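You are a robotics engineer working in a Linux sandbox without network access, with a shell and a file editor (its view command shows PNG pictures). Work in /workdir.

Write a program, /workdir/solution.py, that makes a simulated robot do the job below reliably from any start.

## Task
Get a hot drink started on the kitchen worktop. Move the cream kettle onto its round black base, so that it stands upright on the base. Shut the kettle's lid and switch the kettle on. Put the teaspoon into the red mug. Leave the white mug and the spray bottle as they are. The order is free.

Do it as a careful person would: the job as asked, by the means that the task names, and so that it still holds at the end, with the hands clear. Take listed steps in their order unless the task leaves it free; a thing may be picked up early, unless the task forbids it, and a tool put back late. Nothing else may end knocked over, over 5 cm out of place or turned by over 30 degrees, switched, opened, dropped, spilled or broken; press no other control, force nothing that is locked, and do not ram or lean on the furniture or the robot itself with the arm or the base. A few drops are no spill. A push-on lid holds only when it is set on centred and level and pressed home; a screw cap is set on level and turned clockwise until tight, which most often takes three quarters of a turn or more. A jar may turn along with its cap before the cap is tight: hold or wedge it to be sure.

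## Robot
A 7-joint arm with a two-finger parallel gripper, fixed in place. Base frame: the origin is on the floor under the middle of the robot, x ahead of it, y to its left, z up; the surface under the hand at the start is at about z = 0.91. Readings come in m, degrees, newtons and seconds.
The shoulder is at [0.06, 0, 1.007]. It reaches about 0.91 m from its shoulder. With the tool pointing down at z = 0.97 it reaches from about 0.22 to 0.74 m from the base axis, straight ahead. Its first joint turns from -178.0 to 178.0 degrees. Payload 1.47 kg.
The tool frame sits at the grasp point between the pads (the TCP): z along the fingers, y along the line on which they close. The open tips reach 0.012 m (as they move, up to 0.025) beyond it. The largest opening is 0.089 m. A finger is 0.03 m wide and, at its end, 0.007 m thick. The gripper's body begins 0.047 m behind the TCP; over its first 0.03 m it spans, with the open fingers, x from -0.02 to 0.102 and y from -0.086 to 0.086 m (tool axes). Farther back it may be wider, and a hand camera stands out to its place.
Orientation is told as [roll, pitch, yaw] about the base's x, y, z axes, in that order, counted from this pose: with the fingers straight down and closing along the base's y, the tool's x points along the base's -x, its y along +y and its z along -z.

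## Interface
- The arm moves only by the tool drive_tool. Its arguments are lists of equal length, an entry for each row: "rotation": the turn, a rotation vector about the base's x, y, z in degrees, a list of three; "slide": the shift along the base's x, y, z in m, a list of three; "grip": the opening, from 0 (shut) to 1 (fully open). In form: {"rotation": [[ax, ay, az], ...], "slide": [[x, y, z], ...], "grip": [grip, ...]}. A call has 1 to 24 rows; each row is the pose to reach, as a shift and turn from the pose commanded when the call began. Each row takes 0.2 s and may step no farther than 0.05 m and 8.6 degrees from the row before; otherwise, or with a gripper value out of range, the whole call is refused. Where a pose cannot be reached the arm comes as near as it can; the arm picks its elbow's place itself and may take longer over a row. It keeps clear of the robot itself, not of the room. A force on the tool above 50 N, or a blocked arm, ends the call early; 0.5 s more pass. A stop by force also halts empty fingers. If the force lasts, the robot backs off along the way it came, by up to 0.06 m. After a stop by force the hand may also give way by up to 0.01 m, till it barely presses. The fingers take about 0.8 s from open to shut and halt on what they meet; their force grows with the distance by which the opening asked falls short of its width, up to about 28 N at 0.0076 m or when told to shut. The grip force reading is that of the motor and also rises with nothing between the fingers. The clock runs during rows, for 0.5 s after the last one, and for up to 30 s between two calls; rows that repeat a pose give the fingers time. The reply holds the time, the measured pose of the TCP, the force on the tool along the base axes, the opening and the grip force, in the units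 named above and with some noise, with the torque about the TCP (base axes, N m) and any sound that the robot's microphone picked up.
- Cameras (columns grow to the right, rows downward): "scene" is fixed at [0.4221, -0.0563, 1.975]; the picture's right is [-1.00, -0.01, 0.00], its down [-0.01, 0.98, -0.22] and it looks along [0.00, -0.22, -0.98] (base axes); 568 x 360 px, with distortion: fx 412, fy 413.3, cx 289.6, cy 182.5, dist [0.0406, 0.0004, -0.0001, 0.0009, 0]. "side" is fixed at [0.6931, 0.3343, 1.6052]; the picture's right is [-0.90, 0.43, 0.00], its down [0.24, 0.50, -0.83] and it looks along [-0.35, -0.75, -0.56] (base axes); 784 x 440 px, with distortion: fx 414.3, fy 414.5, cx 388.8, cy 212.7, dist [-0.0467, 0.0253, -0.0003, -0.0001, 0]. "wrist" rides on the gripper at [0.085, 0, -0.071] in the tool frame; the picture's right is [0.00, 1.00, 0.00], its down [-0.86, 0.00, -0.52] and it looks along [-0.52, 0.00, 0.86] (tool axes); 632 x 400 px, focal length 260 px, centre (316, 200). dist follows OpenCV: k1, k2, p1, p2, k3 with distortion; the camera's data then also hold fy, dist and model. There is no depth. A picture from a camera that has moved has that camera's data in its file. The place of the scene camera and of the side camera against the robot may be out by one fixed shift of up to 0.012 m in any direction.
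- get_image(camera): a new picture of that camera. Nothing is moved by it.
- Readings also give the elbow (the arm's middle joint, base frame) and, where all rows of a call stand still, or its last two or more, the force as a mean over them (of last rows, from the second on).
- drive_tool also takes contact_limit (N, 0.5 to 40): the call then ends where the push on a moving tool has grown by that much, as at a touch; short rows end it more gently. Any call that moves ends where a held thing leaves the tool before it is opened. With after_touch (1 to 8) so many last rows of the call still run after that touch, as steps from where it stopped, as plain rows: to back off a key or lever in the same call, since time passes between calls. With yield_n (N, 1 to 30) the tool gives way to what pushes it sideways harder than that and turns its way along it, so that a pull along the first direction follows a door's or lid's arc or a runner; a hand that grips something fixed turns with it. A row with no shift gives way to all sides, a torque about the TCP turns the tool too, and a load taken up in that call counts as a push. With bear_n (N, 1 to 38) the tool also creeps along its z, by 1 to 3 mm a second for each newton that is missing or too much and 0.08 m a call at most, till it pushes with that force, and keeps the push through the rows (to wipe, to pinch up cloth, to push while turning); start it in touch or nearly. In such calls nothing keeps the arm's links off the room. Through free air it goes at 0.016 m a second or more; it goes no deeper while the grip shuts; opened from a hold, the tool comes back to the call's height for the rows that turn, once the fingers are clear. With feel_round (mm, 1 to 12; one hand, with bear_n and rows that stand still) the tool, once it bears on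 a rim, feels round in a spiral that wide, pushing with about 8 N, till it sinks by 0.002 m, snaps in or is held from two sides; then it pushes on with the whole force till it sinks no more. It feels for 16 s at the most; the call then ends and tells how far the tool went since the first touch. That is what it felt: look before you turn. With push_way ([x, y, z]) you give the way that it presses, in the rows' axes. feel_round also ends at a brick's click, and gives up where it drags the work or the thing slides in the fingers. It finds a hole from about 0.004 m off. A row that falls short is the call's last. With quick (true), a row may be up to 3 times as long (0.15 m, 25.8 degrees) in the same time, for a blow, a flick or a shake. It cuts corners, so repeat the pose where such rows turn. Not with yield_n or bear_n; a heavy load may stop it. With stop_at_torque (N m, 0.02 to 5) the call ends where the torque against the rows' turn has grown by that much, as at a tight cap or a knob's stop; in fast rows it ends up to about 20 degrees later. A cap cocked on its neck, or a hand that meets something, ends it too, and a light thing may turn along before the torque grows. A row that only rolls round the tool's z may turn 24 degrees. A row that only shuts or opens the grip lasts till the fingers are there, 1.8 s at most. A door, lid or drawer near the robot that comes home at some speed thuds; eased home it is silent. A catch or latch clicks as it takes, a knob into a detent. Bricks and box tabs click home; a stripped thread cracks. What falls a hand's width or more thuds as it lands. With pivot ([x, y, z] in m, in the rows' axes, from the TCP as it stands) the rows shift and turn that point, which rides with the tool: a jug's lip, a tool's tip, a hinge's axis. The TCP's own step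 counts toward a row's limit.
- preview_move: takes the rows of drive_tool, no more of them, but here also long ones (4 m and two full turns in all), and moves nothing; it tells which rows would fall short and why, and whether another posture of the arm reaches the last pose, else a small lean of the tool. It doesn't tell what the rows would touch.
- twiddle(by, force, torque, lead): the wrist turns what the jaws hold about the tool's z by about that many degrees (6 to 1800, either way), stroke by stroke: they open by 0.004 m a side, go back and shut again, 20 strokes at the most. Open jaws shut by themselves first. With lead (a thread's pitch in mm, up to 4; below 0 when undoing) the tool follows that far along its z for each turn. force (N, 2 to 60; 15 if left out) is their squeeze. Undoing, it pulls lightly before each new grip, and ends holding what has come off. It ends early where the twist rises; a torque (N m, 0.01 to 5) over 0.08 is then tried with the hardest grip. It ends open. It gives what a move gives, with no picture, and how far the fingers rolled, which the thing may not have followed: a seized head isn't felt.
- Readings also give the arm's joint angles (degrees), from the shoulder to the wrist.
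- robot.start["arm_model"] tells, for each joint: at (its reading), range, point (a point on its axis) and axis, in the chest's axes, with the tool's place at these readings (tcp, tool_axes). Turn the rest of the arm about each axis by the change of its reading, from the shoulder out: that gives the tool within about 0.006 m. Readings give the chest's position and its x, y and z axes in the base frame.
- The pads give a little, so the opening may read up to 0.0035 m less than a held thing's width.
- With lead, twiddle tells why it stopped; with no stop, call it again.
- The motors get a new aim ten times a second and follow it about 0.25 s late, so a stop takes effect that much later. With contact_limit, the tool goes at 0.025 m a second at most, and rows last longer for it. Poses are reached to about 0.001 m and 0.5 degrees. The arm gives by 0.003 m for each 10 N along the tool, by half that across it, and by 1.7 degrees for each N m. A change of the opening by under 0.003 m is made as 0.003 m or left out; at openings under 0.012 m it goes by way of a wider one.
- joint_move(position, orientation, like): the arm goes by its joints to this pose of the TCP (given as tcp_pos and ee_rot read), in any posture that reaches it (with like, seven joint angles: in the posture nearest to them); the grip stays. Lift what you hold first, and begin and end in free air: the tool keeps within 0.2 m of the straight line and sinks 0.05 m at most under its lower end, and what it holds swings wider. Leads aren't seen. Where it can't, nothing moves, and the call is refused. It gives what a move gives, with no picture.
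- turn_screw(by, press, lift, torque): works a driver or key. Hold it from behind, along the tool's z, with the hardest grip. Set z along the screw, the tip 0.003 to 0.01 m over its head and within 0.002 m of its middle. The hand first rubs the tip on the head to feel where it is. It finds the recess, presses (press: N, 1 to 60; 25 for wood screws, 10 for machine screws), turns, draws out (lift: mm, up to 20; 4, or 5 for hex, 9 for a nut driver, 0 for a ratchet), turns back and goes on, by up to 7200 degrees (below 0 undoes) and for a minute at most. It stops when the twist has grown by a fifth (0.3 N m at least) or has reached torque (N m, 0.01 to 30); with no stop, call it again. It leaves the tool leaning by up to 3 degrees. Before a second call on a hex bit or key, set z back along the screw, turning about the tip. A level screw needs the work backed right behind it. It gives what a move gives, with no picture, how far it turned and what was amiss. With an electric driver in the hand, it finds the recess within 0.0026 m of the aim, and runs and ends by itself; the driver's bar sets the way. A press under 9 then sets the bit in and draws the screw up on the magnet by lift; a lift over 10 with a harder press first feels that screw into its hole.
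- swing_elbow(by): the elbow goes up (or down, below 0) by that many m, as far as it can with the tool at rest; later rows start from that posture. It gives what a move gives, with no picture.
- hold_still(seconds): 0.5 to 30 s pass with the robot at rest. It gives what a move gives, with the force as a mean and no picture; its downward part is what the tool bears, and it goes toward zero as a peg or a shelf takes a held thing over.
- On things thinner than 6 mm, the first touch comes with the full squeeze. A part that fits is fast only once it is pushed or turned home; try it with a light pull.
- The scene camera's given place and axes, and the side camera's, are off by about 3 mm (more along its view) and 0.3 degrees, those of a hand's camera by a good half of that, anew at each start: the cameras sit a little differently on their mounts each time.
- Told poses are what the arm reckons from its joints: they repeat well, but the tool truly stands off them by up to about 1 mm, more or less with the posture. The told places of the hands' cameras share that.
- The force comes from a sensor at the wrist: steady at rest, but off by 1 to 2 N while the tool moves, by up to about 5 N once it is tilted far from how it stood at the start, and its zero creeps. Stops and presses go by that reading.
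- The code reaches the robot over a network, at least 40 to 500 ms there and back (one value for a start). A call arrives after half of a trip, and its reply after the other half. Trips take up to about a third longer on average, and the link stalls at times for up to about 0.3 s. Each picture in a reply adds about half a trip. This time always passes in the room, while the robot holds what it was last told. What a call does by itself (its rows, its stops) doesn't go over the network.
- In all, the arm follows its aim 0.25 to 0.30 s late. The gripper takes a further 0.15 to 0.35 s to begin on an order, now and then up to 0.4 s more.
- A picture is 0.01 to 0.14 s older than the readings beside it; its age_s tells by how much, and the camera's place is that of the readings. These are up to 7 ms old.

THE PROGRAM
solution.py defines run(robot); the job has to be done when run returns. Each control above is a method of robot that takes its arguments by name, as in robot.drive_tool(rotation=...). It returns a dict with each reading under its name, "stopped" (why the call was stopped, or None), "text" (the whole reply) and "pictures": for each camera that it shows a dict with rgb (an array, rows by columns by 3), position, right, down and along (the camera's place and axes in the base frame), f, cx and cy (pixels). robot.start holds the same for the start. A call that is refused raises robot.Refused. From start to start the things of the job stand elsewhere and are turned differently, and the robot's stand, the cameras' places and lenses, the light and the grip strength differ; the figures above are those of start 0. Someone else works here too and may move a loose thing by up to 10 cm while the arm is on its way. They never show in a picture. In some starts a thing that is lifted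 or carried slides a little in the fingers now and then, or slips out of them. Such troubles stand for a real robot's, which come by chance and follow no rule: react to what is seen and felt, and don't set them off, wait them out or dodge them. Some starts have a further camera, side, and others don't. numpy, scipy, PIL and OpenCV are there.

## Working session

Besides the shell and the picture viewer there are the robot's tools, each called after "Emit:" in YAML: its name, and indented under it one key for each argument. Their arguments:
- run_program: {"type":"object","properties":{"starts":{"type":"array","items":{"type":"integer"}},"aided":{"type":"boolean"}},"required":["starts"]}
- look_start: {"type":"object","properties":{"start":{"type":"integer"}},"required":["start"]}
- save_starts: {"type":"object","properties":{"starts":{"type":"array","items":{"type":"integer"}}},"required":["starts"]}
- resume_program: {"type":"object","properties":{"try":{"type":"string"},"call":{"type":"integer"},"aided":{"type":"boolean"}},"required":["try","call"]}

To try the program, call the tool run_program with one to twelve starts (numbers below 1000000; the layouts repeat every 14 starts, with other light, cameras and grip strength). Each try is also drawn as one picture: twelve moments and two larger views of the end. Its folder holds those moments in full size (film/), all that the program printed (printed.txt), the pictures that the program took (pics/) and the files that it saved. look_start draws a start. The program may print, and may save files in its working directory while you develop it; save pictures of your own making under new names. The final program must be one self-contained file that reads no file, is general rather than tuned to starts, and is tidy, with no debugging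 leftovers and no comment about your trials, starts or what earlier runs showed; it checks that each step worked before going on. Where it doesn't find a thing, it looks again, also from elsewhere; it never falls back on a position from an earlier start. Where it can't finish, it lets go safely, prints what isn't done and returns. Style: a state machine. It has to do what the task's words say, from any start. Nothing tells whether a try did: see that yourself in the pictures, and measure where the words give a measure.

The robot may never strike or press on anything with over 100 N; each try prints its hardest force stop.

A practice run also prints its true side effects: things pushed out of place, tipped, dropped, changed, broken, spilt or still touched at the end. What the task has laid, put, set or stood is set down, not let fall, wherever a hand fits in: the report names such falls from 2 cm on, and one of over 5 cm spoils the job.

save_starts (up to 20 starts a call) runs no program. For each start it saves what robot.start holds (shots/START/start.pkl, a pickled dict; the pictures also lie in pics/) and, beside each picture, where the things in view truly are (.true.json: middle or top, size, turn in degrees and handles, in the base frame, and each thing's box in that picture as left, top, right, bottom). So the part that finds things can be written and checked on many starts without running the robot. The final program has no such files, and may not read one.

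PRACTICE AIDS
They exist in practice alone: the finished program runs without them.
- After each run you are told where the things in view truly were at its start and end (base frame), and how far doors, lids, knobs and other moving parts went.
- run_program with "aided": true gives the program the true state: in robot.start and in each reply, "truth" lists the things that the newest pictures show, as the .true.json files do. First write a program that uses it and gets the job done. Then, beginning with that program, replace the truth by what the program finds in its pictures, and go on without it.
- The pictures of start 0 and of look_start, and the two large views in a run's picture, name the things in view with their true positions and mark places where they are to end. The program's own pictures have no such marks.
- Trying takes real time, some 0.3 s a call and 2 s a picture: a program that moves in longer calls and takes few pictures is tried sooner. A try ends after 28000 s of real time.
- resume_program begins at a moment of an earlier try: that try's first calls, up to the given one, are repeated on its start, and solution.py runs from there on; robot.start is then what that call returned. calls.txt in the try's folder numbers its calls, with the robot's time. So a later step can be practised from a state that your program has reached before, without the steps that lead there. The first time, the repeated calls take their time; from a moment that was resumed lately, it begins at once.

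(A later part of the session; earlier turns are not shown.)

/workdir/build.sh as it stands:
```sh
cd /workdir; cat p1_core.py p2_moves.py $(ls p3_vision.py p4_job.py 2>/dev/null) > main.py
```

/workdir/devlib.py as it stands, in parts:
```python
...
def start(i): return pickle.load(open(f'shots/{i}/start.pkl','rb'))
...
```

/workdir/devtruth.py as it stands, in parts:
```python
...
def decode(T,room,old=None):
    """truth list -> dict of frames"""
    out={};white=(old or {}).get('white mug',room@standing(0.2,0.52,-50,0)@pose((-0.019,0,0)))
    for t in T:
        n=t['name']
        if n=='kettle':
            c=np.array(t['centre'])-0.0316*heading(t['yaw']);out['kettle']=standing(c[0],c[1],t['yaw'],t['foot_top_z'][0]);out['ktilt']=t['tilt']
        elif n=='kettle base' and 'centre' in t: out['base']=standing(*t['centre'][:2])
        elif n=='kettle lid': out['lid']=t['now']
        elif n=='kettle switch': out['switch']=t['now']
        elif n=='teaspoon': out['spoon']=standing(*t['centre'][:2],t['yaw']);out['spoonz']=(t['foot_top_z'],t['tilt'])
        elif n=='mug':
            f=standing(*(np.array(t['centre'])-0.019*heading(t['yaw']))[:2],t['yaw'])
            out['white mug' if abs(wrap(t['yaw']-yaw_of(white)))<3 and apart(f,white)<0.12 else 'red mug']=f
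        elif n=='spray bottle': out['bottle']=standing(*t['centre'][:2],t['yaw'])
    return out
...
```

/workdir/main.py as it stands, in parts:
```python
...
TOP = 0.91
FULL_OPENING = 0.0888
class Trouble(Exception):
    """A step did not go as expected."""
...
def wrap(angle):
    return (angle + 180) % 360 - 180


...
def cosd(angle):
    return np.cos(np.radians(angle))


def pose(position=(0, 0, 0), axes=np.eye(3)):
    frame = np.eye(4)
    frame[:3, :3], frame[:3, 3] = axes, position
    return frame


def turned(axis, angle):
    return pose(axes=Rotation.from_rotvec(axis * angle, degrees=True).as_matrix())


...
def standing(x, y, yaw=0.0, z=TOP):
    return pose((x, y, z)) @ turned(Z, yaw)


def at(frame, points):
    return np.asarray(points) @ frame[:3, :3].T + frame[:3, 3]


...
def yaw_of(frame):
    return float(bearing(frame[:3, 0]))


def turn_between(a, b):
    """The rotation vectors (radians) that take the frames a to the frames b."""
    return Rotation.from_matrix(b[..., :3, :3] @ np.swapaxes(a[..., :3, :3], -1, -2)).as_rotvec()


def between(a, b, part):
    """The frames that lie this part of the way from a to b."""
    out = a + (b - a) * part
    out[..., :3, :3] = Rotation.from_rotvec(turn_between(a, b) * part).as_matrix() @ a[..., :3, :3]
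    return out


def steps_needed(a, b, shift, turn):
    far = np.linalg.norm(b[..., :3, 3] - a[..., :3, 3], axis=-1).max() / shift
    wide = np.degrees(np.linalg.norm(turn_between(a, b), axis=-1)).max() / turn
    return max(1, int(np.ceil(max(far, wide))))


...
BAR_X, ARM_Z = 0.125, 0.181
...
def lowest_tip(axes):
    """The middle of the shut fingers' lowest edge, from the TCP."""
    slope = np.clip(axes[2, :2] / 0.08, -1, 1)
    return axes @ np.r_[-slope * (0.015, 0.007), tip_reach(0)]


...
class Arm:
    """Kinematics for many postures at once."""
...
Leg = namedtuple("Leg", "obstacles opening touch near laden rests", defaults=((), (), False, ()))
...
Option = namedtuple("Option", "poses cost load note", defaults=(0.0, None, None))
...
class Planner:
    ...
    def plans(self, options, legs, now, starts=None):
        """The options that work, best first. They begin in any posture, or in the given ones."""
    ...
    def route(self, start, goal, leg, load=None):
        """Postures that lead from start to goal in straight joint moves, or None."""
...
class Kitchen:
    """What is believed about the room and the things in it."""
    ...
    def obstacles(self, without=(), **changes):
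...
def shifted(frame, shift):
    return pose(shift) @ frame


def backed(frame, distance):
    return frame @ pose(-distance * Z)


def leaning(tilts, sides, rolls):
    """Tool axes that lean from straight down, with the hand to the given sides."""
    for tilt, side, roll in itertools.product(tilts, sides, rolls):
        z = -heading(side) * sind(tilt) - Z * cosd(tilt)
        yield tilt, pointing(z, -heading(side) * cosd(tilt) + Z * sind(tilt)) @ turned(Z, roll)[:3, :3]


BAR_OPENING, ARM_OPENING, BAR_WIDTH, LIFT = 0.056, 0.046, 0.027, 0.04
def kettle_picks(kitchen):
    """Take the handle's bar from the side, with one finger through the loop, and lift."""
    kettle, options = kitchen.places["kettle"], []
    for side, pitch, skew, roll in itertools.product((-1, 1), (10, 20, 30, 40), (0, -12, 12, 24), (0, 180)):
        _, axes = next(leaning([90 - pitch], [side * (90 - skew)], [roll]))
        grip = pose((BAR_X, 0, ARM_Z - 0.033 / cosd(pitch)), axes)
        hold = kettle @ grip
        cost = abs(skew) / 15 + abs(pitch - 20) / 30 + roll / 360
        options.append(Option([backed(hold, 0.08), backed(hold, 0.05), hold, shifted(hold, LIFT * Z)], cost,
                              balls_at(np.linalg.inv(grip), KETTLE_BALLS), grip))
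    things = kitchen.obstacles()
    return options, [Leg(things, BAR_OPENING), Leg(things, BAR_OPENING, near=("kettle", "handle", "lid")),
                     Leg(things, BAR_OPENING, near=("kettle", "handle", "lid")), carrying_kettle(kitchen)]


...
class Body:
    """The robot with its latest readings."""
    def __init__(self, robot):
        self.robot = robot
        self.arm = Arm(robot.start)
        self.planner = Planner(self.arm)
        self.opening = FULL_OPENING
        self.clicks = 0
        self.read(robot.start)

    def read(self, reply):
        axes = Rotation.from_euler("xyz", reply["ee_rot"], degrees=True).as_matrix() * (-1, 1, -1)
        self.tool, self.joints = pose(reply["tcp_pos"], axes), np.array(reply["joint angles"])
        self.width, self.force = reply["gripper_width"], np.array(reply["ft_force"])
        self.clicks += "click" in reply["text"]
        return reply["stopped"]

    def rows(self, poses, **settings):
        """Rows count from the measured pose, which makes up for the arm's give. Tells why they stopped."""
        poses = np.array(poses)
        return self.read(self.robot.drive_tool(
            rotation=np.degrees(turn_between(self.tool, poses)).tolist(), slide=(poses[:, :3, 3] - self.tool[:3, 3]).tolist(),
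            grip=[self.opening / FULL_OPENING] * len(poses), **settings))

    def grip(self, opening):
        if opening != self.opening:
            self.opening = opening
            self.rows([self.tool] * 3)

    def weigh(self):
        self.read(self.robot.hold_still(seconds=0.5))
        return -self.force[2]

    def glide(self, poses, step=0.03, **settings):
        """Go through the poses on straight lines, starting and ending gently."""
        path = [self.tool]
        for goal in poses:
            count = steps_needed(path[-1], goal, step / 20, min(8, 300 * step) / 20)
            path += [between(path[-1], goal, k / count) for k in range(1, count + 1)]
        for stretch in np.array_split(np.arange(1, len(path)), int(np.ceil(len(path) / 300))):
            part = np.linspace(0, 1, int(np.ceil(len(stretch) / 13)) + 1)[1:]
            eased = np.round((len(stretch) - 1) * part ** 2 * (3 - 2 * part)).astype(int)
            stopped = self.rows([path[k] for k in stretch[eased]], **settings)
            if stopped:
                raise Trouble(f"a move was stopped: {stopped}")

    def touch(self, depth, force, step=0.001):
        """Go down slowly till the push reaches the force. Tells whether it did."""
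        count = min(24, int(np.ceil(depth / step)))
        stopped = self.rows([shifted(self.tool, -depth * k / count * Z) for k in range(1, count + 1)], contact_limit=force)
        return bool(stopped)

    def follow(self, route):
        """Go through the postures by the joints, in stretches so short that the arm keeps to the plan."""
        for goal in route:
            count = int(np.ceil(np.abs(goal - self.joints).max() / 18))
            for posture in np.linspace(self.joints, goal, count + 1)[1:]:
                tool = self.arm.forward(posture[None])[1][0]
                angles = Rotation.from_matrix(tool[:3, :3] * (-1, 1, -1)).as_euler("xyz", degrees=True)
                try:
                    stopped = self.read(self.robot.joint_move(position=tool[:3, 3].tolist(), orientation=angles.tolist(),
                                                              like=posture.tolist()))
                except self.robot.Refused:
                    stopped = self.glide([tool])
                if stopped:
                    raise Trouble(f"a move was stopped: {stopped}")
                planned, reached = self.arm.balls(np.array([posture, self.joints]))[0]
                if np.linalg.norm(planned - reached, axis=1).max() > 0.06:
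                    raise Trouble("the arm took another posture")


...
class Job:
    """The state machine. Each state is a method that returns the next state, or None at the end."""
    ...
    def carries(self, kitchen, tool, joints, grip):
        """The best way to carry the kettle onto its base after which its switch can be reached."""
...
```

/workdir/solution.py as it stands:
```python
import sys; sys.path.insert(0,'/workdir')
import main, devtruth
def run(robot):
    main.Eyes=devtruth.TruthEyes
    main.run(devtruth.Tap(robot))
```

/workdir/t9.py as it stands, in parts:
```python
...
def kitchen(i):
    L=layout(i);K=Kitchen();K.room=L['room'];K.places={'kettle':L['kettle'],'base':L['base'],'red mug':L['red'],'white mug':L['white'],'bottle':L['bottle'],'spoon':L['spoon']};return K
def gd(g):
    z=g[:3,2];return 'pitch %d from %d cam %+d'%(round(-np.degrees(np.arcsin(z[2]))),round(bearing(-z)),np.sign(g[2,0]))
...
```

```bash
cd /workdir && cat runs/013_start0/printed.txt | cut -c1-220
```

```text
find room
layout (np.float64(0.0), 0)
survey
decide
tip lid
   #12 drive3 t10 p[0.402, -0.055, 1.397] F[0, -2, -2] w0.0000   K[0.522, -0.51]/0.91/0 l82 s-0
   #22 drive3 t20 p[0.428, -0.44, 1.214] F[1, -4, -3] w0.0000   K[0.522, -0.51]/0.91/0 l82 s-0
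   #23 drive23 t26 p[0.5, -0.486, 1.207] F[1, -4, -2] w0.0000   K[0.522, -0.51]/0.91/0 l3 s0
   #24 drive3 t27 p[0.503, -0.455, 1.227] F[1, -4, -3] w0.0000   K[0.522, -0.51]/0.91/0 l3 s0
press lid
   #34 drive4 t34 p[0.528, -0.509, 1.174] F[1, -3, -2] w0.0000   K[0.522, -0.51]/0.91/0 l3 s0
   #35 drive3 t35 p[0.529, -0.508, 1.168] F[1, -3, -2] w0.0000   K[0.522, -0.51]/0.91/0 l3 s0
   #36 drive17 t39 p[0.529, -0.508, 1.167] F[0, -3, 1] w0.0000 stopped in row 15: the force on the tool changed by as much as was asked; the commanded pose now lies on the row's line, as far along as the tool got  K[0.52
   #37 drive3 t40 p[0.528, -0.508, 1.173] F[1, -3, -2] w0.0000   K[0.522, -0.51]/0.91/0 l3 s0
   #38 drive2 t41 p[0.528, -0.508, 1.168] F[1, -3, -2] w0.0000   K[0.522, -0.51]/0.91/0 l3 s0
   #39 drive22 t46 p[0.529, -0.509, 1.163] F[3, -6, 15] w0.0000  heard: click K[0.522, -0.51]/0.91/0 l-0 s0
   #40 drive4 t48 p[0.528, -0.508, 1.164] F[4, -5, 4] w0.0000   K[0.521, -0.509]/0.91/0 l-0 s0
   #41 drive5 t49 p[0.509, -0.475, 1.201] F[1, -3, -2] w0.0000   K[0.521, -0.509]/0.91/0 l-0 s0
decide
lift kettle
   #42 drive3 t52 p[0.51, -0.476, 1.202] F[1, -3, -2] w0.0561   K[0.521, -0.509]/0.91/0 l-0 s0
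   #51 drive7 t64 p[0.415, -0.442, 1.056] F[0, -4, -2] w0.0561   K[0.521, -0.509]/0.91/0 l-0 s0
   #52 hold_ t66 p[0.415, -0.442, 1.057] F[0, -4, -2] w0.0561  
   #53 drive3 t67 p[0.414, -0.441, 1.056] F[-1, -1, -2] w0.0255   K[0.517, -0.506]/0.909/0 l-0 s0
   #54 drive8 t70 p[0.416, -0.443, 1.096] F[0, -4, -16] w0.0272   K[0.524, -0.497]/0.944/5 l-0 s-0
   #55 hold_ t72 p[0.415, -0.443, 1.096] F[0, -4, -16] w0.0272  
   #56 drive1 t72 p[0.414, -0.442, 1.096] F[0, -4, -16] w0.0275   K[0.522, -0.494]/0.941/5 l-0 s0
carry kettle
   MOVED kettle 0.015
   #60 drive20 t79 p[0.193, -0.564, 1.096] F[0, -4, -16] w0.0279   K[0.297, -0.619]/0.932/7 l-0 s-0
   MOVED kettle 0.258
set kettle down
   #64 drive3 t81 p[0.192, -0.564, 1.085] F[0, -4, -16] w0.0279   K[0.296, -0.619]/0.922/6 l-0 s0
   #65 drive24 t86 p[0.192, -0.564, 1.072] F[1, -4, -12] w0.0255 stopped in row 19: the force on the tool changed by as much as was asked; the commanded pose now lies on the row's line, as far along as the tool got  K[0.
   #66 drive3 t89 p[0.191, -0.562, 1.068] F[0, -4, -2] w0.0561   K[0.297, -0.625]/0.926/0 l-0 s0
   #67 drive6 t90 p[0.215, -0.502, 1.092] F[0, -4, -2] w0.0561   K[0.297, -0.625]/0.926/0 l-0 s0
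inspect kettle
   #68 drive3 t93 p[0.215, -0.502, 1.092] F[0, -4, -2] w0.0887   K[0.297, -0.625]/0.926/0 l-0 s0
decide
take spoon
   #74 drive3 t98 p[0.348, -0.414, 1.146] F[0, -3, -2] w0.0299   K[0.297, -0.625]/0.926/0 l-0 s0
   #81 drive5 t107 p[0.403, -0.1, 0.953] F[-1, 0, 0] w0.0299   K[0.297, -0.625]/0.926/0 l-0 s0
   #82 drive4 t108 p[0.403, -0.1, 0.942] F[-1, 0, 0] w0.0299   K[0.297, -0.625]/0.926/0 l-0 s0
   #83 drive15 t111 p[0.403, -0.1, 0.938] F[-1, 0, 0] w0.0299 stopped in row 10: the force on the tool changed by as much as was asked; the commanded pose now lies on the row's line, as far along as the tool got  K[0.297
   #84 drive3 t114 p[0.403, -0.099, 0.938] F[-1, -1, 2] w0.0082   K[0.297, -0.625]/0.926/0 l-0 s0
   #85 drive8 t115 p[0.402, -0.1, 0.982] F[-1, 0, 0] w0.0000 stopped in row 7: the held thing left the tool; the commanded pose is now the measured one  K[0.297, -0.625]/0.926/0 l-0 s0
  trouble: a move was stopped: stopped in row 7: the held thing left the tool; the commanded pose is now the measured one
recover
```

```bash
cd /workdir && cat runs/007_start*/solution.py; cut -c1-230 runs/007_start*/printed.txt
```

```text
import sys; sys.path.insert(0,'/workdir')
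from hand import *
from arm import Arm
def st(h,tag=''):
    k=thing(h.o,'kettle');l=thing(h.o,'kettle lid')
    print(tag,'K',k['centre'],k['yaw'],k['tilt'],'lid',l['now'],'p',h.o['tcp_pos'],h.o['ee_rot'],'F',np.round(h.o['ft_force']-h.F0,1),'T',np.round(h.o['ft_torque']-h.T0,2),'w',h.o['gripper_width'],h.o['grasp_force'],h.o['stopped'] or '',h.o['text'].split('chest axes')[1].split('\n')[1:])
def tare(h): h.still();h.F0=np.array(h.o['ft_force']);h.T0=np.array(h.o['ft_torque'])
def run(robot):
    h=Hand(robot)
    k=thing(robot.start,'kettle')
    X=hd(k['yaw']);Y=np.cross(UP,X);c=np.array(k['centre'])-0.0316*X; c[2]=0.91
    th=20
    def ori(phi): return rv(-X*th)@frame(Y,X*np.sin(np.radians(phi))+UP*np.cos(np.radians(phi)))
    h.go([0.2,-0.28,1.3],rv([0,0,70])@R0);h.go([0.3,-0.25,1.28],rv([0,0,135])@R0);h.show()
    h.go([0.33,-0.3,1.2],frame(Y-UP,UP));h.show()
    a=Arm(robot.start);q0=h.q
    for dq in (25,-25,0):
        q,e=a.ik(h.p,h.R,q0+np.array([-dq,0,dq,0,0,0,0]));print(np.round(q,1),e)
        try: h.jm(h.p,h.R,q);h.show()
        except robot.Refused as e: print(e)
    for phi,d in ((0,0),(30,0.04),(45,0.058)):
        R=ori(min(phi,30));A=c+0.09*X+0.135*UP
        p=A+0.05*R[:,1]
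        h.go(p-0.08*R[:,2],R,g=1);h.show();tare(h)
        h.go(p,step=0.02,contact_limit=5);st(h,'in');h.pic()
        p=c+0.125*X+UP*(0.148-0.5*d*np.sin(np.radians(phi)))
        h.go(p,ori(phi),step=0.005,astep=3);tare(h)
        h.grip(d/0.0887);h.still();st(h,'shut')
        for i in range(4):
            h.go(p+UP*0.012*(i+1),step=0.004);h.still();st(h)
        h.pic();h.pic('side');h.still(3);st(h)
        h.go(p,step=0.004);st(h,'down');h.grip(1);st(h)
        k=thing(h.o,'kettle');X=hd(k['yaw']);Y=np.cross(UP,X);c=np.array(k['centre'])-0.0316*X; c[2]=0.91
        A=c+0.09*X+0.135*UP;h.go(A+0.05*R[:,1],R,step=0.01);h.go(h.p-0.08*R[:,2])
 t 5.2 p [0.3005, -0.2505, 1.28] err [ 0.5 -0.5  0. ] [ 0.1  0.2 -0.1] F [0.0, 0.2, 0.0] T [-0.03, 0.01, 0.0] w 0.0888 0.1 q [-48.7, -10.1, 2.1, 73.5, 0.3, 116.8, -1.4]  []
 t 7.8 p [0.3304, -0.3007, 1.2009] err [ 0.4 -0.7  0.9] [ 0.2  0.1 -0.2] F [0.6, 0.2, -0.6] T [-0.05, 0.04, -0.06] w 0.0888 0.0 q [-25.0, -46.7, -15.9, 135.1, -20.3, 46.5, 12.6]  []
[-38.5 -45.2  -7.3 136.1  -6.6  43.9   2.1] 0.0
it found no way there; nothing moved
[-13.7 -49.7 -22.4 134.6 -31.3  49.8  20.5] 0.0
 t 9.2 p [0.3299, -0.2998, 1.1998] err [-0.1  0.2 -0.2] [ 0.1  0.1 -0.2] F [0.6, 0.3, -0.7] T [-0.09, 0.01, -0.05] w 0.0888 0.2 q [-15.1, -49.2, -21.5, 134.6, -30.1, 49.5, 19.9]  []
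[-24.9 -47.  -16.  135.5 -20.4  46.1  12.5] 0.0
it found no way there; nothing moved
 t 11.5 p [0.4144, -0.399, 1.0723] err [ 0.2  0.5 -0.1] [ 0.3 -0.1  0.2] F [1.2, 0.9, -1.4] T [-0.19, -0.09, -0.19] w 0.0888 0.1 q [-72.5, -9.6, 15.3, 149.8, -23.9, -32.8, 18.8]  []
in K [0.544, -0.376, 1.008] -135.0 0 lid 81.9 p [0.4672, -0.453, 1.0451] [-0.7, 70.0, 134.4] F [ 0.   0.1 -0.3] T [-0.03 -0.02  0.  ] w 0.0888 0.1  []
shut K [0.54, -0.38, 1.008] -135.0 1 lid 81.9 p [0.4774, -0.4425, 1.0558] [4.9, 69.9, 139.6] F [ 0.7  0.5 -3.5] T [-0.81  0.66  0.03] w 0.0268 26.0  []
 K [0.535, -0.378, 1.02] -133.0 2 lid 81.9 p [0.4759, -0.4429, 1.068] [0.7, 69.7, 135.8] F [  0.1  -0.1 -14. ] T [-1.05  0.92  0.  ] w 0.0281 26.1  []
 K [0.537, -0.377, 1.033] -133.0 2 lid 81.9 p [0.4782, -0.4415, 1.0823] [0.6, 69.7, 135.8] F [  0.2  -0.1 -13.9] T [-1.05  0.92 -0.02] w 0.0284 26.0  []
 K [0.537, -0.378, 1.045] -133.0 2 lid 81.9 p [0.4775, -0.4424, 1.0939] [0.6, 69.7, 135.8] F [  0.1  -0.2 -13.9] T [-1.05  0.92  0.01] w 0.0284 25.6  []
 K [0.538, -0.377, 1.057] -133.0 2 lid 81.9 p [0.4788, -0.4419, 1.1058] [0.6, 69.7, 135.7] F [  0.   -0.1 -13.9] T [-1.05  0.91  0.  ] w 0.0288 25.5  []
 K [0.537, -0.377, 1.057] -133.0 2 lid 81.9 p [0.4788, -0.4419, 1.1058] [0.6, 69.7, 135.7] F [  0.1   0.  -13.9] T [-1.04  0.92 -0.01] w 0.0288 25.9  []
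down K [0.54, -0.377, 1.01] -133.0 1 lid 81.8 p [0.4797, -0.4413, 1.0586] [-1.3, 70.1, 133.9] F [ -0.6   0.1 -11. ] T [-0.82  0.57  0.07] w 0.0288 25.9  []
 K [0.547, -0.37, 1.008] -133.0 0 lid 81.9 p [0.4815, -0.4415, 1.0587] [0.8, 70.1, 135.8] F [-0.3 -0.7 -2.7] T [-0.09  0.06  0.  ] w 0.0884 0.0  []
 t 51.4 p [0.4165, -0.3873, 1.0482] err [ 0.1 -0.  -0.7] [-0.1 -0.   0. ] F [0.8, 0.2, -1.2] T [-0.12, -0.08, -0.08] w 0.0888 0.0 q [-63.0, -6.7, 8.1, 152.8, -19.1, -37.7, 42.0]  []
in K [0.547, -0.37, 1.008] -133.0 0 lid 81.9 p [0.4721, -0.4383, 1.0217] [-54.1, 54.7, 77.5] F [0.  0.  0.1] T [0.01 0.01 0.  ] w 0.0888 0.0  []
shut K [0.549, -0.38, 1.008] -129.0 0 lid 81.9 p [0.482, -0.4392, 1.0477] [-52.1, 56.3, 79.1] F [-2.4 -2.2  8.6] T [-0.62  0.6   0.02] w 0.0467 17.9  []
 K [0.553, -0.381, 1.021] -132.0 2 lid 81.9 p [0.4818, -0.4385, 1.0574] [-53.2, 54.1, 78.1] F [-0.6 -0.4 -5.2] T [-0.69  0.87  0.02] w 0.0467 17.4  []
 K [0.555, -0.381, 1.035] -132.0 2 lid 81.9 p [0.4832, -0.4381, 1.0716] [-53.2, 54.1, 78.1] F [-0.8 -0.5 -5.3] T [-0.69  0.85  0.05] w 0.0467 17.5  []
 K [0.554, -0.381, 1.047] -132.0 2 lid 81.9 p [0.4826, -0.4386, 1.0837] [-53.2, 54.1, 78.1] F [-0.6 -0.5 -5.1] T [-0.66  0.89  0.02] w 0.0467 17.5  []
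 K [0.554, -0.382, 1.059] -132.0 2 lid 81.9 p [0.4827, -0.4391, 1.0959] [-53.2, 54.1, 78.1] F [-0.7 -0.6 -5.2] T [-0.67  0.88  0.05] w 0.0467 17.5  []
 K [0.554, -0.382, 1.06] -132.0 2 lid 81.9 p [0.4828, -0.4391, 1.0959] [-53.2, 54.1, 78.1] F [-0.5 -0.5 -5.2] T [-0.67  0.88  0.02] w 0.0467 17.5  []
down K [0.555, -0.38, 1.011] -132.0 2 lid 81.9 p [0.4837, -0.4378, 1.0477] [-53.3, 54.1, 78.1] F [-0.6 -0.5 -5.1] T [-0.66  0.88  0.05] w 0.0467 17.3  []
 K [0.559, -0.376, 1.014] -134.0 3 lid 81.7 p [0.4852, -0.4387, 1.0491] [-53.6, 54.5, 77.8] F [-1.6 -1.4  2.8] T [ 0.17 -0.11  0.  ] w 0.088 0.0  []
 t 90.8 p [0.4275, -0.3911, 1.0486] err [-0.6 -0.1 -0.3] [-0.   0.  -0.1] F [0.9, 0.6, -1.4] T [-0.17, -0.1, -0.14] w 0.0888 0.0 q [-65.4, -5.3, 13.5, 151.3, -13.1, -36.8, 38.9]  []
in K [0.561, -0.375, 1.008] -133.0 0 lid 81.9 p [0.4821, -0.4432, 1.0213] [-53.9, 54.5, 76.6] F [-0.2 -0.1 -0.1] T [0.   0.   0.02] w 0.0888 0.1  []
shut K [0.56, -0.388, 1.008] -128.0 0 lid 81.9 p [0.4935, -0.4429, 1.0372] [-62.7, 41.6, 64.8] F [-1.3 -0.2  8.8] T [ 0.21 -0.19  0.01] w 0.0584 0.5  []
 K [0.558, -0.391, 1.011] -127.0 1 lid 81.8 p [0.4942, -0.4441, 1.047] [-62.3, 41.8, 65.1] F [-0.1  0.   0.3] T [0.17 0.01 0.04] w 0.0576 0.0  []
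 K [0.555, -0.395, 1.018] -126.0 6 lid 81.8 p [0.4944, -0.4432, 1.0592] [-62.3, 41.8, 65.1] F [-0.4 -0.2  0.4] T [ 0.16 -0.01  0.02] w 0.0572 0.1  []
 K [0.552, -0.405, 1.022] -125.0 8 lid 81.6 p [0.4937, -0.4438, 1.0723] [-62.6, 41.7, 64.8] F [-2.  -2.   3.1] T [ 0.19 -0.14 -0.02] w 0.058 0.1  []
 K [0.558, -0.417, 1.008] -119.0 0 lid 81.9 p [0.4931, -0.4438, 1.0857] [-62.8, 41.6, 64.6] F [-1.9 -2.2  9.3] T [ 0.22 -0.25 -0.01] w 0.0584 0.1  []
 K [0.558, -0.417, 1.008] -119.0 0 lid 81.9 p [0.4931, -0.4438, 1.0857] [-62.9, 41.5, 64.6] F [-1.9 -2.3  9.7] T [ 0.21 -0.27 -0.02] w 0.0584 0.1  []
down K [0.563, -0.414, 1.008] -118.0 0 lid 81.9 p [0.4939, -0.4441, 1.0375] [-62.9, 41.5, 64.5] F [-2.7 -2.5 10.4] T [ 0.23 -0.3  -0.01] w 0.0584 0.1  []
 K [0.566, -0.405, 1.008] -120.0 0 lid 81.8 p [0.4936, -0.4431, 1.0368] [-62.9, 41.5, 65.0] F [-2.1 -2.3  8. ] T [ 0.22 -0.21  0.01] w 0.088 0.1  []
```

```bash
cd /workdir && cat > exp_grip.py <<'E'
import sys; sys.path.insert(0,'/workdir')
import main, devtruth, pickle
from main import *
def run(robot):
    tap=devtruth.Tap(robot,False);b=Body(tap);K=Kitchen();K.room=turned(Z,-45)@pose((.28,-.40,TOP));K.lid=0;P=b.planner
    K.places={'bottle':K.room@standing(.48,.6,-90,0),'white mug':K.room@standing(0.2,0.52,-50,0)@pose((-0.019,0,0))}
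    def kt():
        t=[t for t in tap.truth if t['name']=='kettle'][0];return t
    def upd(): K.places['kettle']=devtruth.decode(tap.truth,K.room)['kettle'];K.places['kettle'][2,3]=TOP
    def rep(tag,k0):
        t=kt();c=at(np.linalg.inv(k0),t['centre']);h=at(np.linalg.inv(k0),t['handles'][0]);e=np.degrees(turn_between(want[0],b.tool))@k0[:3,:3]
        return '%s: w%.1f tilt%d yaw%+d h(%.0f %.0f %.0f) foot%.0f toolrot%s'%(tag,b.width*1000,t['tilt'],wrap(t['yaw']-yaw_of(k0)),*(h*1000),(t['foot_top_z'][0]-TOP)*1000,np.round(e[1],1))
    want=[None]
    for pitch,z,skew,nose,deep in PARAMS:
        upd();k0=K.places['kettle'].copy()
        _,axes=next(leaning([90-pitch],[-(90-skew)],[0]));grip=pose((BAR_X,0,z),turned(Y,nose)[:3,:3]@axes)@pose(deep*Z);hold=k0@grip;want[0]=hold
        b.grip(BAR_OPENING);T=K.obstacles()
        opt=[Option([backed(hold,.08),backed(hold,.05),shifted(backed(hold,.05),.04*Z)])];legs=[Leg(T,BAR_OPENING)]+[Leg(T,BAR_OPENING,near=('kettle','handle','lid'))]*2
        if steps_needed(b.tool,backed(hold,.08),0.1,45)>1:
            p=P.plans(opt,legs,b.joints)[0];b.follow(P.route(b.joints,p.first,legs[0]))
        print('pitch',pitch,'z',z,'skew',skew,'nose',nose,'deep',deep)
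        try:
            b.glide([backed(hold,.08)]);b.glide([hold],0.02,contact_limit=5)
        except Trouble: print('   blocked');b.glide([backed(b.tool,.06)]);continue
        b.grip(0);r=[rep('shut',k0)]
        up=shifted(hold,.04*Z);b.glide([up],.008);r+=[rep('up',k0)]
        b.glide([shifted(up,-.08*K.room[:3,0])],.02);b.glide([up],.02);r+=[rep('back',k0)]
        b.glide([shifted(hold,.016*Z)],.008);b.touch(.024,8);b.grip(BAR_OPENING);r+=[rep('open',k0)];b.glide([backed(b.tool,.08)])
        print('   '+'\n   '.join(r))
PARAMS=[(20,.146,0,0,0),(20,.146,12,0,0),(20,.12,0,0,0),(20,.09,0,0,0),(35,.14,0,0,0),(35,.14,0,0,-.006),(48,.13,0,0,-.006),(48,.11,0,0,-.006),(20,.152,0,0,0),(5,.15,0,0,0)]
E
cp exp_grip.py solution.py
```

```text
(no output)
```

Emit:
resume_program:
  try: "013_start0"
  call: 41
  aided: true

```text
start 0: the program ran to its end; ended at 316 s after 106 calls; force stops 0; side effects: none; picture: runs/014_start0/film.png
truly, at the start (base frame, m): kettle middle [0.495, -0.493, 1.008], turned 148.0 degrees; kettle base top [0.298, -0.63, 0.927], turned -66.0 degrees; kettle lid middle [0.476, -0.482, 1.166], turned to 81.9 degrees (shut 0.0, open 82.0); kettle switch middle [0.526, -0.398, 0.932], turned to -0.0 degrees (shut 0.0, open 14.0); teaspoon middle [0.376, -0.107, 0.917], turned -165.0 degrees; mug middle [0.596, -0.154, 0.957], turned -46.0 degrees; tea bag middle [0.284, -0.241, 0.915]; mug middle [0.424, -0.254, 0.957], turned -95.0 degrees
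truly, at the end (base frame, m): kettle middle [0.475, -0.498, 1.008], turned 159.0 degrees; kettle base top [0.298, -0.63, 0.927], turned -66.0 degrees; kettle lid middle [0.501, -0.509, 1.109], turned to -0.0 degrees (shut 0.0, open 82.0); kettle switch middle [0.487, -0.399, 0.932], turned to 0.0 degrees (shut 0.0, open 14.0); teaspoon middle [0.376, -0.107, 0.917], turned -165.0 degrees; mug middle [0.596, -0.154, 0.957], turned -46.0 degrees; mug middle [0.421, -0.255, 0.957], turned -102.0 degrees; tea bag middle [0.284, -0.241, 0.915]; spray bottle middle [0.679, -0.396, 1.045], turned -135.0 degrees; top drawer middle [0.317, -0.428, 0.787], slid to 0.0 (shut 0.0, open 0.475); spray bottle trigger middle [0.705, -0.37, 1.135], turned to -0.0 degrees (shut 0.0, open 20.0); kettle base middle [0.298, -0.63, 0.921], turned -66.0 degrees; socket switch middle [0.596, -0.646, 1.167], turned to -7.0 degrees (shut -7.0, open 7.0); second socket switch middle [0.575, -0.667, 1.167], turned to 7.0 degrees (shut -7.0, open 7.0); second drawer middle [0.317, -0.428, 0.641], slid to 0.0 (shut 0.0, open 0.475)
truly, parts that move: kettle lid turns from 0 (shut) to 82 (open) degrees: 81.9 at the start, -0 to 81.9 on the way, -0 at the end; kettle switch turns from 0 (shut) to 14 (open) degrees: -0 at the start, -0 to -0 on the way, 0 at the end; spray bottle trigger turns from 0 (shut) to 20 (open) degrees: -0 at the start, -0 to -0 on the way, -0 at the end; socket switch turns from -7 (shut) to 7 (open) degrees: -7 at the start, -7 to -7 on the way, -7 at the end; second socket switch turns from -7 (shut) to 7 (open) degrees: 7 at the start, 7 to 7 on the way, 7 at the end; top drawer slides from 0 (shut) to 475 (open) mm: 0 at the start, 0 to 0 on the way, 0 at the end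; second drawer slides from 0 (shut) to 475 (open) mm: 0 at the start, 0 to 0 on the way, 0 at the end
 toolrot-0.1
   open: w56.4 tilt0 yaw+1 h(129 1 113) foot0 toolrot0.5
pitch 20 z 0.146 skew 12 nose 0 deep 0
   shut: w25.8 tilt0 yaw+0 h(130 2 113) foot0 toolrot-1.6
   up: w34.3 tilt10 yaw+10 h(135 3 157) foot8 toolrot1.3
   back: w35.7 tilt12 yaw+6 h(137 1 157) foot-1 toolrot0.7
   open: w55.8 tilt0 yaw+2 h(127 8 113) foot0 toolrot0.2
pitch 20 z 0.12 skew 0 nose 0 deep 0
   shut: w24.1 tilt0 yaw+0 h(127 0 113) foot0 toolrot-0.9
   up: w30.9 tilt9 yaw+1 h(128 1 148) foot3 toolrot0.5
   back: w31.3 tilt11 yaw+2 h(129 0 152) foot2 toolrot-0.2
   open: w56.4 tilt0 yaw+0 h(128 -0 113) foot0 toolrot0.5
pitch 20 z 0.09 skew 0 nose 0 deep 0
   shut: w24.1 tilt0 yaw+0 h(126 -0 113) foot0 toolrot-1.1
   up: w32.0 tilt11 yaw+2 h(121 0 150) foot-1 toolrot0.9
   back: w31.6 tilt11 yaw+2 h(121 0 149) foot-3 toolrot0.1
   open: w56.1 tilt0 yaw+0 h(124 1 113) foot0 toolrot0.1
pitch 35 z 0.14 skew 0 nose 0 deep 0
   shut: w24.8 tilt0 yaw+1 h(128 2 113) foot0 toolrot-1.9
   up: w25.2 tilt4 yaw+5 h(129 0 151) foot34 toolrot1.1
   back: w25.5 tilt3 yaw+5 h(128 1 153) foot36 toolrot-0.3
   open: w55.8 tilt0 yaw+5 h(123 2 113) foot0 toolrot0.6
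pitch 35 z 0.14 skew 0 nose 0 deep -0.006
   shut: w23.5 tilt1 yaw+1 h(131 1 112) foot-2 toolrot-2.2
   up: w24.1 tilt6 yaw+4 h(125 -0 155) foot37 toolrot1.9
   back: w27.2 tilt7 yaw-3 h(130 3 152) foot18 toolrot-0.2
   open: w56.4 tilt0 yaw-4 h(128 9 113) foot0 toolrot0.5
pitch 48 z 0.13 skew 0 nose 0 deep -0.006
   shut: w24.1 tilt1 yaw+1 h(128 2 113) foot-1 toolrot-1.3
   up: w24.8 tilt2 yaw+0 h(126 1 152) foot38 toolrot1.1
   back: w25.2 tilt0 yaw+0 h(127 1 151) foot38 toolrot-0.4
   open: w56.4 tilt0 yaw+2 h(126 1 113) foot0 toolrot1.0
pitch 48 z 0.11 skew 0 nose 0 deep -0.006
   shut: w24.1 tilt0 yaw-1 h(127 -1 113) foot0 toolrot-1.7
   up: w24.1 tilt3 yaw+0 h(129 -1 150) foot35 toolrot1.2
   back: w24.8 tilt1 yaw+1 h(128 -1 153) foot39 toolrot0.1
   open: w55.8 tilt0 yaw+0 h(120 -1 113) foot0 toolrot0.4
pitch 20 z 0.152 skew 0 nose 0 deep 0
   shut: w27.5 tilt0 yaw+3 h(132 9 113) foot0 toolrot-1.9
   up: w27.9 tilt4 yaw+4 h(127 8 156) foot41 toolrot1.9
   back: w28.9 tilt2 yaw+4 h(130 10 156) foot35 toolrot-0.4
   open: w56.1 tilt0 yaw+4 h(130 10 113) foot0 toolrot0.4
pitch 5 z 0.15 skew 0 nose 0 deep 0
   shut: w27.5 tilt0 yaw+1 h(130 1 113) foot0 toolrot-1.8
   up: w27.9 tilt3 yaw+0 h(129 1 155) foot40 toolrot1.4
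   back: w29.9 tilt4 yaw+1 h(133 2 158) foot32 toolrot0.1
   open: w55.8 tilt0 yaw+1 h(129 2 113) foot0 toolrot0.2
```

```bash
cd /workdir && cat $(ls -d runs/* | tail -1)/printed.txt | cut -c1-220
```

```text
pitch 20 z 0.146 skew 0 nose 0 deep 0
   shut: w26.5 tilt0 yaw+0 h(130 0 113) foot0 toolrot-1.8
   up: w26.5 tilt3 yaw+2 h(129 -1 154) foot37 toolrot1.2
   back: w26.5 tilt2 yaw+2 h(129 -1 155) foot40 toolrot-0.1
   open: w56.4 tilt0 yaw+1 h(129 1 113) foot0 toolrot0.5
pitch 20 z 0.146 skew 12 nose 0 deep 0
   shut: w25.8 tilt0 yaw+0 h(130 2 113) foot0 toolrot-1.6
   up: w34.3 tilt10 yaw+10 h(135 3 157) foot8 toolrot1.3
   back: w35.7 tilt12 yaw+6 h(137 1 157) foot-1 toolrot0.7
   open: w55.8 tilt0 yaw+2 h(127 8 113) foot0 toolrot0.2
pitch 20 z 0.12 skew 0 nose 0 deep 0
   shut: w24.1 tilt0 yaw+0 h(127 0 113) foot0 toolrot-0.9
   up: w30.9 tilt9 yaw+1 h(128 1 148) foot3 toolrot0.5
   back: w31.3 tilt11 yaw+2 h(129 0 152) foot2 toolrot-0.2
   open: w56.4 tilt0 yaw+0 h(128 -0 113) foot0 toolrot0.5
pitch 20 z 0.09 skew 0 nose 0 deep 0
   shut: w24.1 tilt0 yaw+0 h(126 -0 113) foot0 toolrot-1.1
   up: w32.0 tilt11 yaw+2 h(121 0 150) foot-1 toolrot0.9
   back: w31.6 tilt11 yaw+2 h(121 0 149) foot-3 toolrot0.1
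   open: w56.1 tilt0 yaw+0 h(124 1 113) foot0 toolrot0.1
pitch 35 z 0.14 skew 0 nose 0 deep 0
   shut: w24.8 tilt0 yaw+1 h(128 2 113) foot0 toolrot-1.9
   up: w25.2 tilt4 yaw+5 h(129 0 151) foot34 toolrot1.1
   back: w25.5 tilt3 yaw+5 h(128 1 153) foot36 toolrot-0.3
   open: w55.8 tilt0 yaw+5 h(123 2 113) foot0 toolrot0.6
pitch 35 z 0.14 skew 0 nose 0 deep -0.006
   shut: w23.5 tilt1 yaw+1 h(131 1 112) foot-2 toolrot-2.2
   up: w24.1 tilt6 yaw+4 h(125 -0 155) foot37 toolrot1.9
   back: w27.2 tilt7 yaw-3 h(130 3 152) foot18 toolrot-0.2
   open: w56.4 tilt0 yaw-4 h(128 9 113) foot0 toolrot0.5
pitch 48 z 0.13 skew 0 nose 0 deep -0.006
   shut: w24.1 tilt1 yaw+1 h(128 2 113) foot-1 toolrot-1.3
   up: w24.8 tilt2 yaw+0 h(126 1 152) foot38 toolrot1.1
   back: w25.2 tilt0 yaw+0 h(127 1 151) foot38 toolrot-0.4
   open: w56.4 tilt0 yaw+2 h(126 1 113) foot0 toolrot1.0
pitch 48 z 0.11 skew 0 nose 0 deep -0.006
   shut: w24.1 tilt0 yaw-1 h(127 -1 113) foot0 toolrot-1.7
   up: w24.1 tilt3 yaw+0 h(129 -1 150) foot35 toolrot1.2
   back: w24.8 tilt1 yaw+1 h(128 -1 153) foot39 toolrot0.1
   open: w55.8 tilt0 yaw+0 h(120 -1 113) foot0 toolrot0.4
pitch 20 z 0.152 skew 0 nose 0 deep 0
   shut: w27.5 tilt0 yaw+3 h(132 9 113) foot0 toolrot-1.9
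   up: w27.9 tilt4 yaw+4 h(127 8 156) foot41 toolrot1.9
   back: w28.9 tilt2 yaw+4 h(130 10 156) foot35 toolrot-0.4
   open: w56.1 tilt0 yaw+4 h(130 10 113) foot0 toolrot0.4
pitch 5 z 0.15 skew 0 nose 0 deep 0
   shut: w27.5 tilt0 yaw+1 h(130 1 113) foot0 toolrot-1.8
   up: w27.9 tilt3 yaw+0 h(129 1 155) foot40 toolrot1.4
   back: w29.9 tilt4 yaw+1 h(133 2 158) foot32 toolrot0.1
   open: w55.8 tilt0 yaw+1 h(129 2 113) foot0 toolrot0.2
```

```bash
cd /workdir
python3 - <<'E'
s=open('/workdir/p4_job.py').read()
old=s[s.index("        self.read(robot.start)\n"):s.index("    def follow(self")]
new='''        self.read(robot.start)
        self.aim = self.tool

    def read(self, reply):
        axes = Rotation.from_euler("xyz", reply["ee_rot"], degrees=True).as_matrix() * (-1, 1, -1)
        self.tool, self.joints = pose(reply["tcp_pos"], axes), np.array(reply["joint angles"])
        self.width, self.force = reply["gripper_width"], np.array(reply["ft_force"])
        self.clicks += "click" in reply["text"]
        return reply["stopped"]

    def rows(self, poses, **settings):
        """Drive through these poses, a row each. Tells why the rows were stopped, if they were."""
        poses = np.array(poses)
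        stopped = self.read(self.robot.drive_tool(
            rotation=np.degrees(turn_between(self.aim, poses)).tolist(), slide=(poses[:, :3, 3] - self.aim[:3, 3]).tolist(),
            grip=[self.opening / FULL_OPENING] * len(poses), **settings))
        if not stopped:
            self.aim = poses[-1]
        elif "line" in stopped:
            path = [self.aim, *poses]
            line = np.concatenate([[between(a, b, part) for part in np.linspace(0, 1, 11)] for a, b in zip(path, path[1:])])
            self.aim = line[np.argmin(np.linalg.norm(line[:, :3, 3] - self.tool[:3, 3], axis=1))]
        else:
            self.aim = self.tool
        return stopped

    def grip(self, opening):
        if opening != self.opening:
            self.opening = opening
            self.rows([self.aim] * 3)

    def weigh(self):
        self.read(self.robot.hold_still(seconds=0.5))
        return -self.force[2]

    def glide(self, poses, step=0.03, **settings):
        """Go through the poses on straight lines, starting and ending gently."""
        path = [self.aim]
        for goal in poses:
            begin = path[-1]
            count = steps_needed(begin, goal, step / 20, min(7, 300 * step) / 20)
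            path += [between(begin, goal, k / count) for k in range(1, count + 1)]
        for stretch in np.array_split(np.arange(1, len(path)), int(np.ceil(len(path) / 300))):
            part = np.linspace(0, 1, int(np.ceil(len(stretch) / 13)) + 1)[1:]
            eased = np.round((len(stretch) - 1) * part ** 2 * (3 - 2 * part)).astype(int)
            stopped = self.rows([path[k] for k in stretch[eased]], **settings)
            if stopped:
                raise Trouble(f"a move was {stopped}")

    def touch(self, depth, force, step=0.001):
        """Go down slowly till the push reaches the force. Tells whether it did."""
        count = min(24, int(np.ceil(depth / step)))
        stopped = self.rows([shifted(self.aim, -depth * k / count * Z) for k in range(1, count + 1)], contact_limit=force)
        return bool(stopped)

'''
s=s.replace(old,new)
s=s.replace('''                                                              like=posture.tolist()))
                except''','''                                                              like=posture.tolist()))
                    self.aim = self.tool if stopped else tool
                except''')
open('/workdir/p4_job.py','w').write(s)
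s=open('/workdir/p2_moves.py').read()
old=s[s.index("    for side, pitch, skew, roll in"):s.index("        options.append(Option([backed(hold, 0.08)")]
new='''    for side, pitch, roll in itertools.product((-90, 90), (48, 42, 54, 36, 20), (0, 180)):
        _, axes = next(leaning([90 - pitch], [side], [roll]))
        # The steeper the bar crosses the pads, the better they bear the kettle's weight.
        grip = backed(pose((BAR_X, 0, ARM_Z - 0.033 / cosd(pitch) - 0.004 * (pitch > 40)), axes), 0.005 * (pitch > 40))
        hold = kettle @ grip
        cost = abs(pitch - 48) / 8 + roll / 360
'''
s=s.replace(old,new)
open('/workdir/p2_moves.py','w').write(s)
E
sh build.sh
cat > t11.py <<'E'
from t9 import *
class FB: pass
def job(i):
    s=start(i);J=Job.__new__(Job);J.body=FB();J.body.joints=np.array(s['joint angles']);J.planner=Planner(Arm(s));J.kitchen=kitchen(i);J.kitchen.lid=0;return J
if __name__=='__main__':
  for i in map(int,sys.argv[1:]):
    J=job(i);K=J.kitchen;t=time.time()
    picks=J.planner.plans(*kettle_picks(K),J.body.joints);out={}
    for p in picks:
        if gd(p.note) in out and out[gd(p.note)][0]: continue
        c=J.carries(K,p.poses[-1],p.last,p.note);out[gd(p.note)]=(c is not None,'%.1f'%p.score,c and '%.1f turn %d'%(c.score,wrap(yaw_of(c.note)-yaw_of(K.places['kettle']))))
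        if sum(v[0] for v in out.values())>=2: break
    print(i,len(picks),'%.0fs'%(time.time()-t),out)
E
(OMP_NUM_THREADS=1 python3 t11.py 0 1 2 3 4 5 6 > v/o1.txt 2>&1 & OMP_NUM_THREADS=1 python3 t11.py 7 8 9 10 11 12 13 > v/o2.txt 2>&1; wait); cat v/o1.txt v/o2.txt
cat > exp_spoon.py <<'E'
import sys; sys.path.insert(0,'/workdir')
import main, devtruth, pickle
from main import *
def run(robot):
    tap=devtruth.Tap(robot,False);b=Body(tap);K=Kitchen();K.room=turned(Z,-45)@pose((.28,-.40,TOP));K.lid=0;P=b.planner;b.opening=.03
    def sp(): return [t for t in tap.truth if t['name']=='teaspoon'][0]
    def rep(tag,s0):
        t=sp();c=at(np.linalg.inv(s0),t['centre'])*1000
        return '%s w%.1f F%.1f z%.1f c(%.0f %.0f) foot%.0f/%.0f tilt%d yaw%+d'%(tag,b.width*1000,b.force[2],(b.tool[2,3]+lowest_tip(b.tool[:3,:3])[2]-TOP)*1000,c[0],c[1],*((np.array(t['foot_top_z'])-TOP)*1000),t['tilt'],wrap(t['yaw']-yaw_of(s0)))
    for tilt,along,op,extra in PARAMS:
        s0=devtruth.decode(tap.truth,K.room)['spoon']
        _,axes=next(leaning([tilt],[180],[ROLL]));hold=s0@pose(along*X-lowest_tip(axes),axes)
        r=[]
        try:
            b.grip(op);b.glide([shifted(hold,.04*Z)]);b.glide([shifted(hold,.006*Z)],.01);b.touch(.012,3,.0007);r+=[rep('touch',s0)]
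            if extra: b.rows([shifted(b.aim,extra*Z)])
            b.grip(0);r+=[rep('shut',s0)];a=b.aim
            b.glide([shifted(a,.015*Z)],.005);r+=[rep('up',s0)];b.glide([shifted(a,.04*Z)],.01);b.weigh();r+=[rep('high',s0)];b.glide([shifted(a,.001*Z)],.01)
        except Trouble as e: r+=['TROUBLE '+str(e)[:60]]
        b.grip(op);b.glide([shifted(hold,.04*Z)])
        print('tilt',tilt,'along',along,'op',op,'extra',extra,'\n    '+'\n    '.join(r))
ROLL=0
PARAMS=[(15,-.036,.03,0),(5,-.036,.03,0),(5,-.02,.03,0),(15,-.02,.03,0),(15,-.005,.03,0),(27,-.02,.03,0),(0,-.01,.03,0),(15,-.05,.03,0),(15,-.036,.02,0)]
E
python3 - <<'E'
import pickle,glob,numpy as np
import sys;sys.path.insert(0,'/workdir')
f=sorted(glob.glob('/workdir/runs/013_start0/**/look*.pkl',recursive=True));print(f[-1]);d=pickle.load(open(f[-1],'rb'));print(d['label'],d['tool'].round(2),d['joints'])
E
```

```text
0 8 1s {'pitch 20 from -90 cam +1': (True, '-2.0', '3.0 turn 0'), 'pitch 20 from -90 cam -1': (True, '-2.9', '3.0 turn 0')}
1 9 1s {'pitch 20 from -90 cam +1': (True, '-3.6', '0.6 turn -15'), 'pitch 20 from -90 cam -1': (True, '-3.6', '1.2 turn 0')}
2 0 0s {}
3 14 1s {'pitch 20 from -90 cam +1': (True, '-2.4', '1.7 turn -15'), 'pitch 20 from -90 cam -1': (True, '-3.3', '1.5 turn -60')}
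4 12 1s {'pitch 20 from 90 cam +1': (True, '-2.5', '0.2 turn 75'), 'pitch 20 from 90 cam -1': (True, '-3.3', '0.4 turn 75')}
5 18 1s {'pitch 20 from -90 cam +1': (True, '-2.5', '2.7 turn -15'), 'pitch 20 from -90 cam -1': (True, '-2.9', '2.5 turn -30')}
6 12 1s {'pitch 20 from 90 cam +1': (True, '-2.2', '2.7 turn 0'), 'pitch 20 from 90 cam -1': (True, '-3.1', '2.9 turn 0')}
7 10 1s {'pitch 20 from -90 cam +1': (True, '-2.5', '2.5 turn -30'), 'pitch 20 from -90 cam -1': (True, '-3.2', '2.9 turn -15')}
8 11 1s {'pitch 20 from -90 cam +1': (True, '-2.9', '2.6 turn -45'), 'pitch 20 from -90 cam -1': (True, '-3.6', '3.0 turn 0')}
9 3 1s {'pitch 20 from -90 cam +1': (True, '-2.7', '2.9 turn -15')}
10 6 1s {'pitch 20 from -90 cam +1': (True, '-2.0', '2.8 turn -30'), 'pitch 20 from -90 cam -1': (True, '-2.9', '2.8 turn -30')}
11 8 1s {'pitch 20 from -90 cam +1': (True, '-3.3', '1.0 turn -15'), 'pitch 20 from -90 cam -1': (True, '-3.5', '1.0 turn -15')}
12 6 1s {'pitch 20 from -90 cam +1': (True, '-3.4', '0.9 turn -30'), 'pitch 20 from -90 cam -1': (True, '-3.5', '0.9 turn -30')}
13 12 1s {'pitch 20 from -90 cam +1': (True, '-2.0', '1.9 turn 0'), 'pitch 20 from -90 cam -1': (True, '-3.0', '1.9 turn 0')}
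/workdir/runs/013_start0/look10.pkl
spoon [[-0.93 -0.26 -0.25  0.4 ]
 [-0.25  0.97 -0.07 -0.1 ]
 [ 0.26 -0.   -0.97  1.01]
 [ 0.    0.    0.    1.  ]] [-45.2 -14.1  30.2 121.3  -0.9  83.8 148.8]
```

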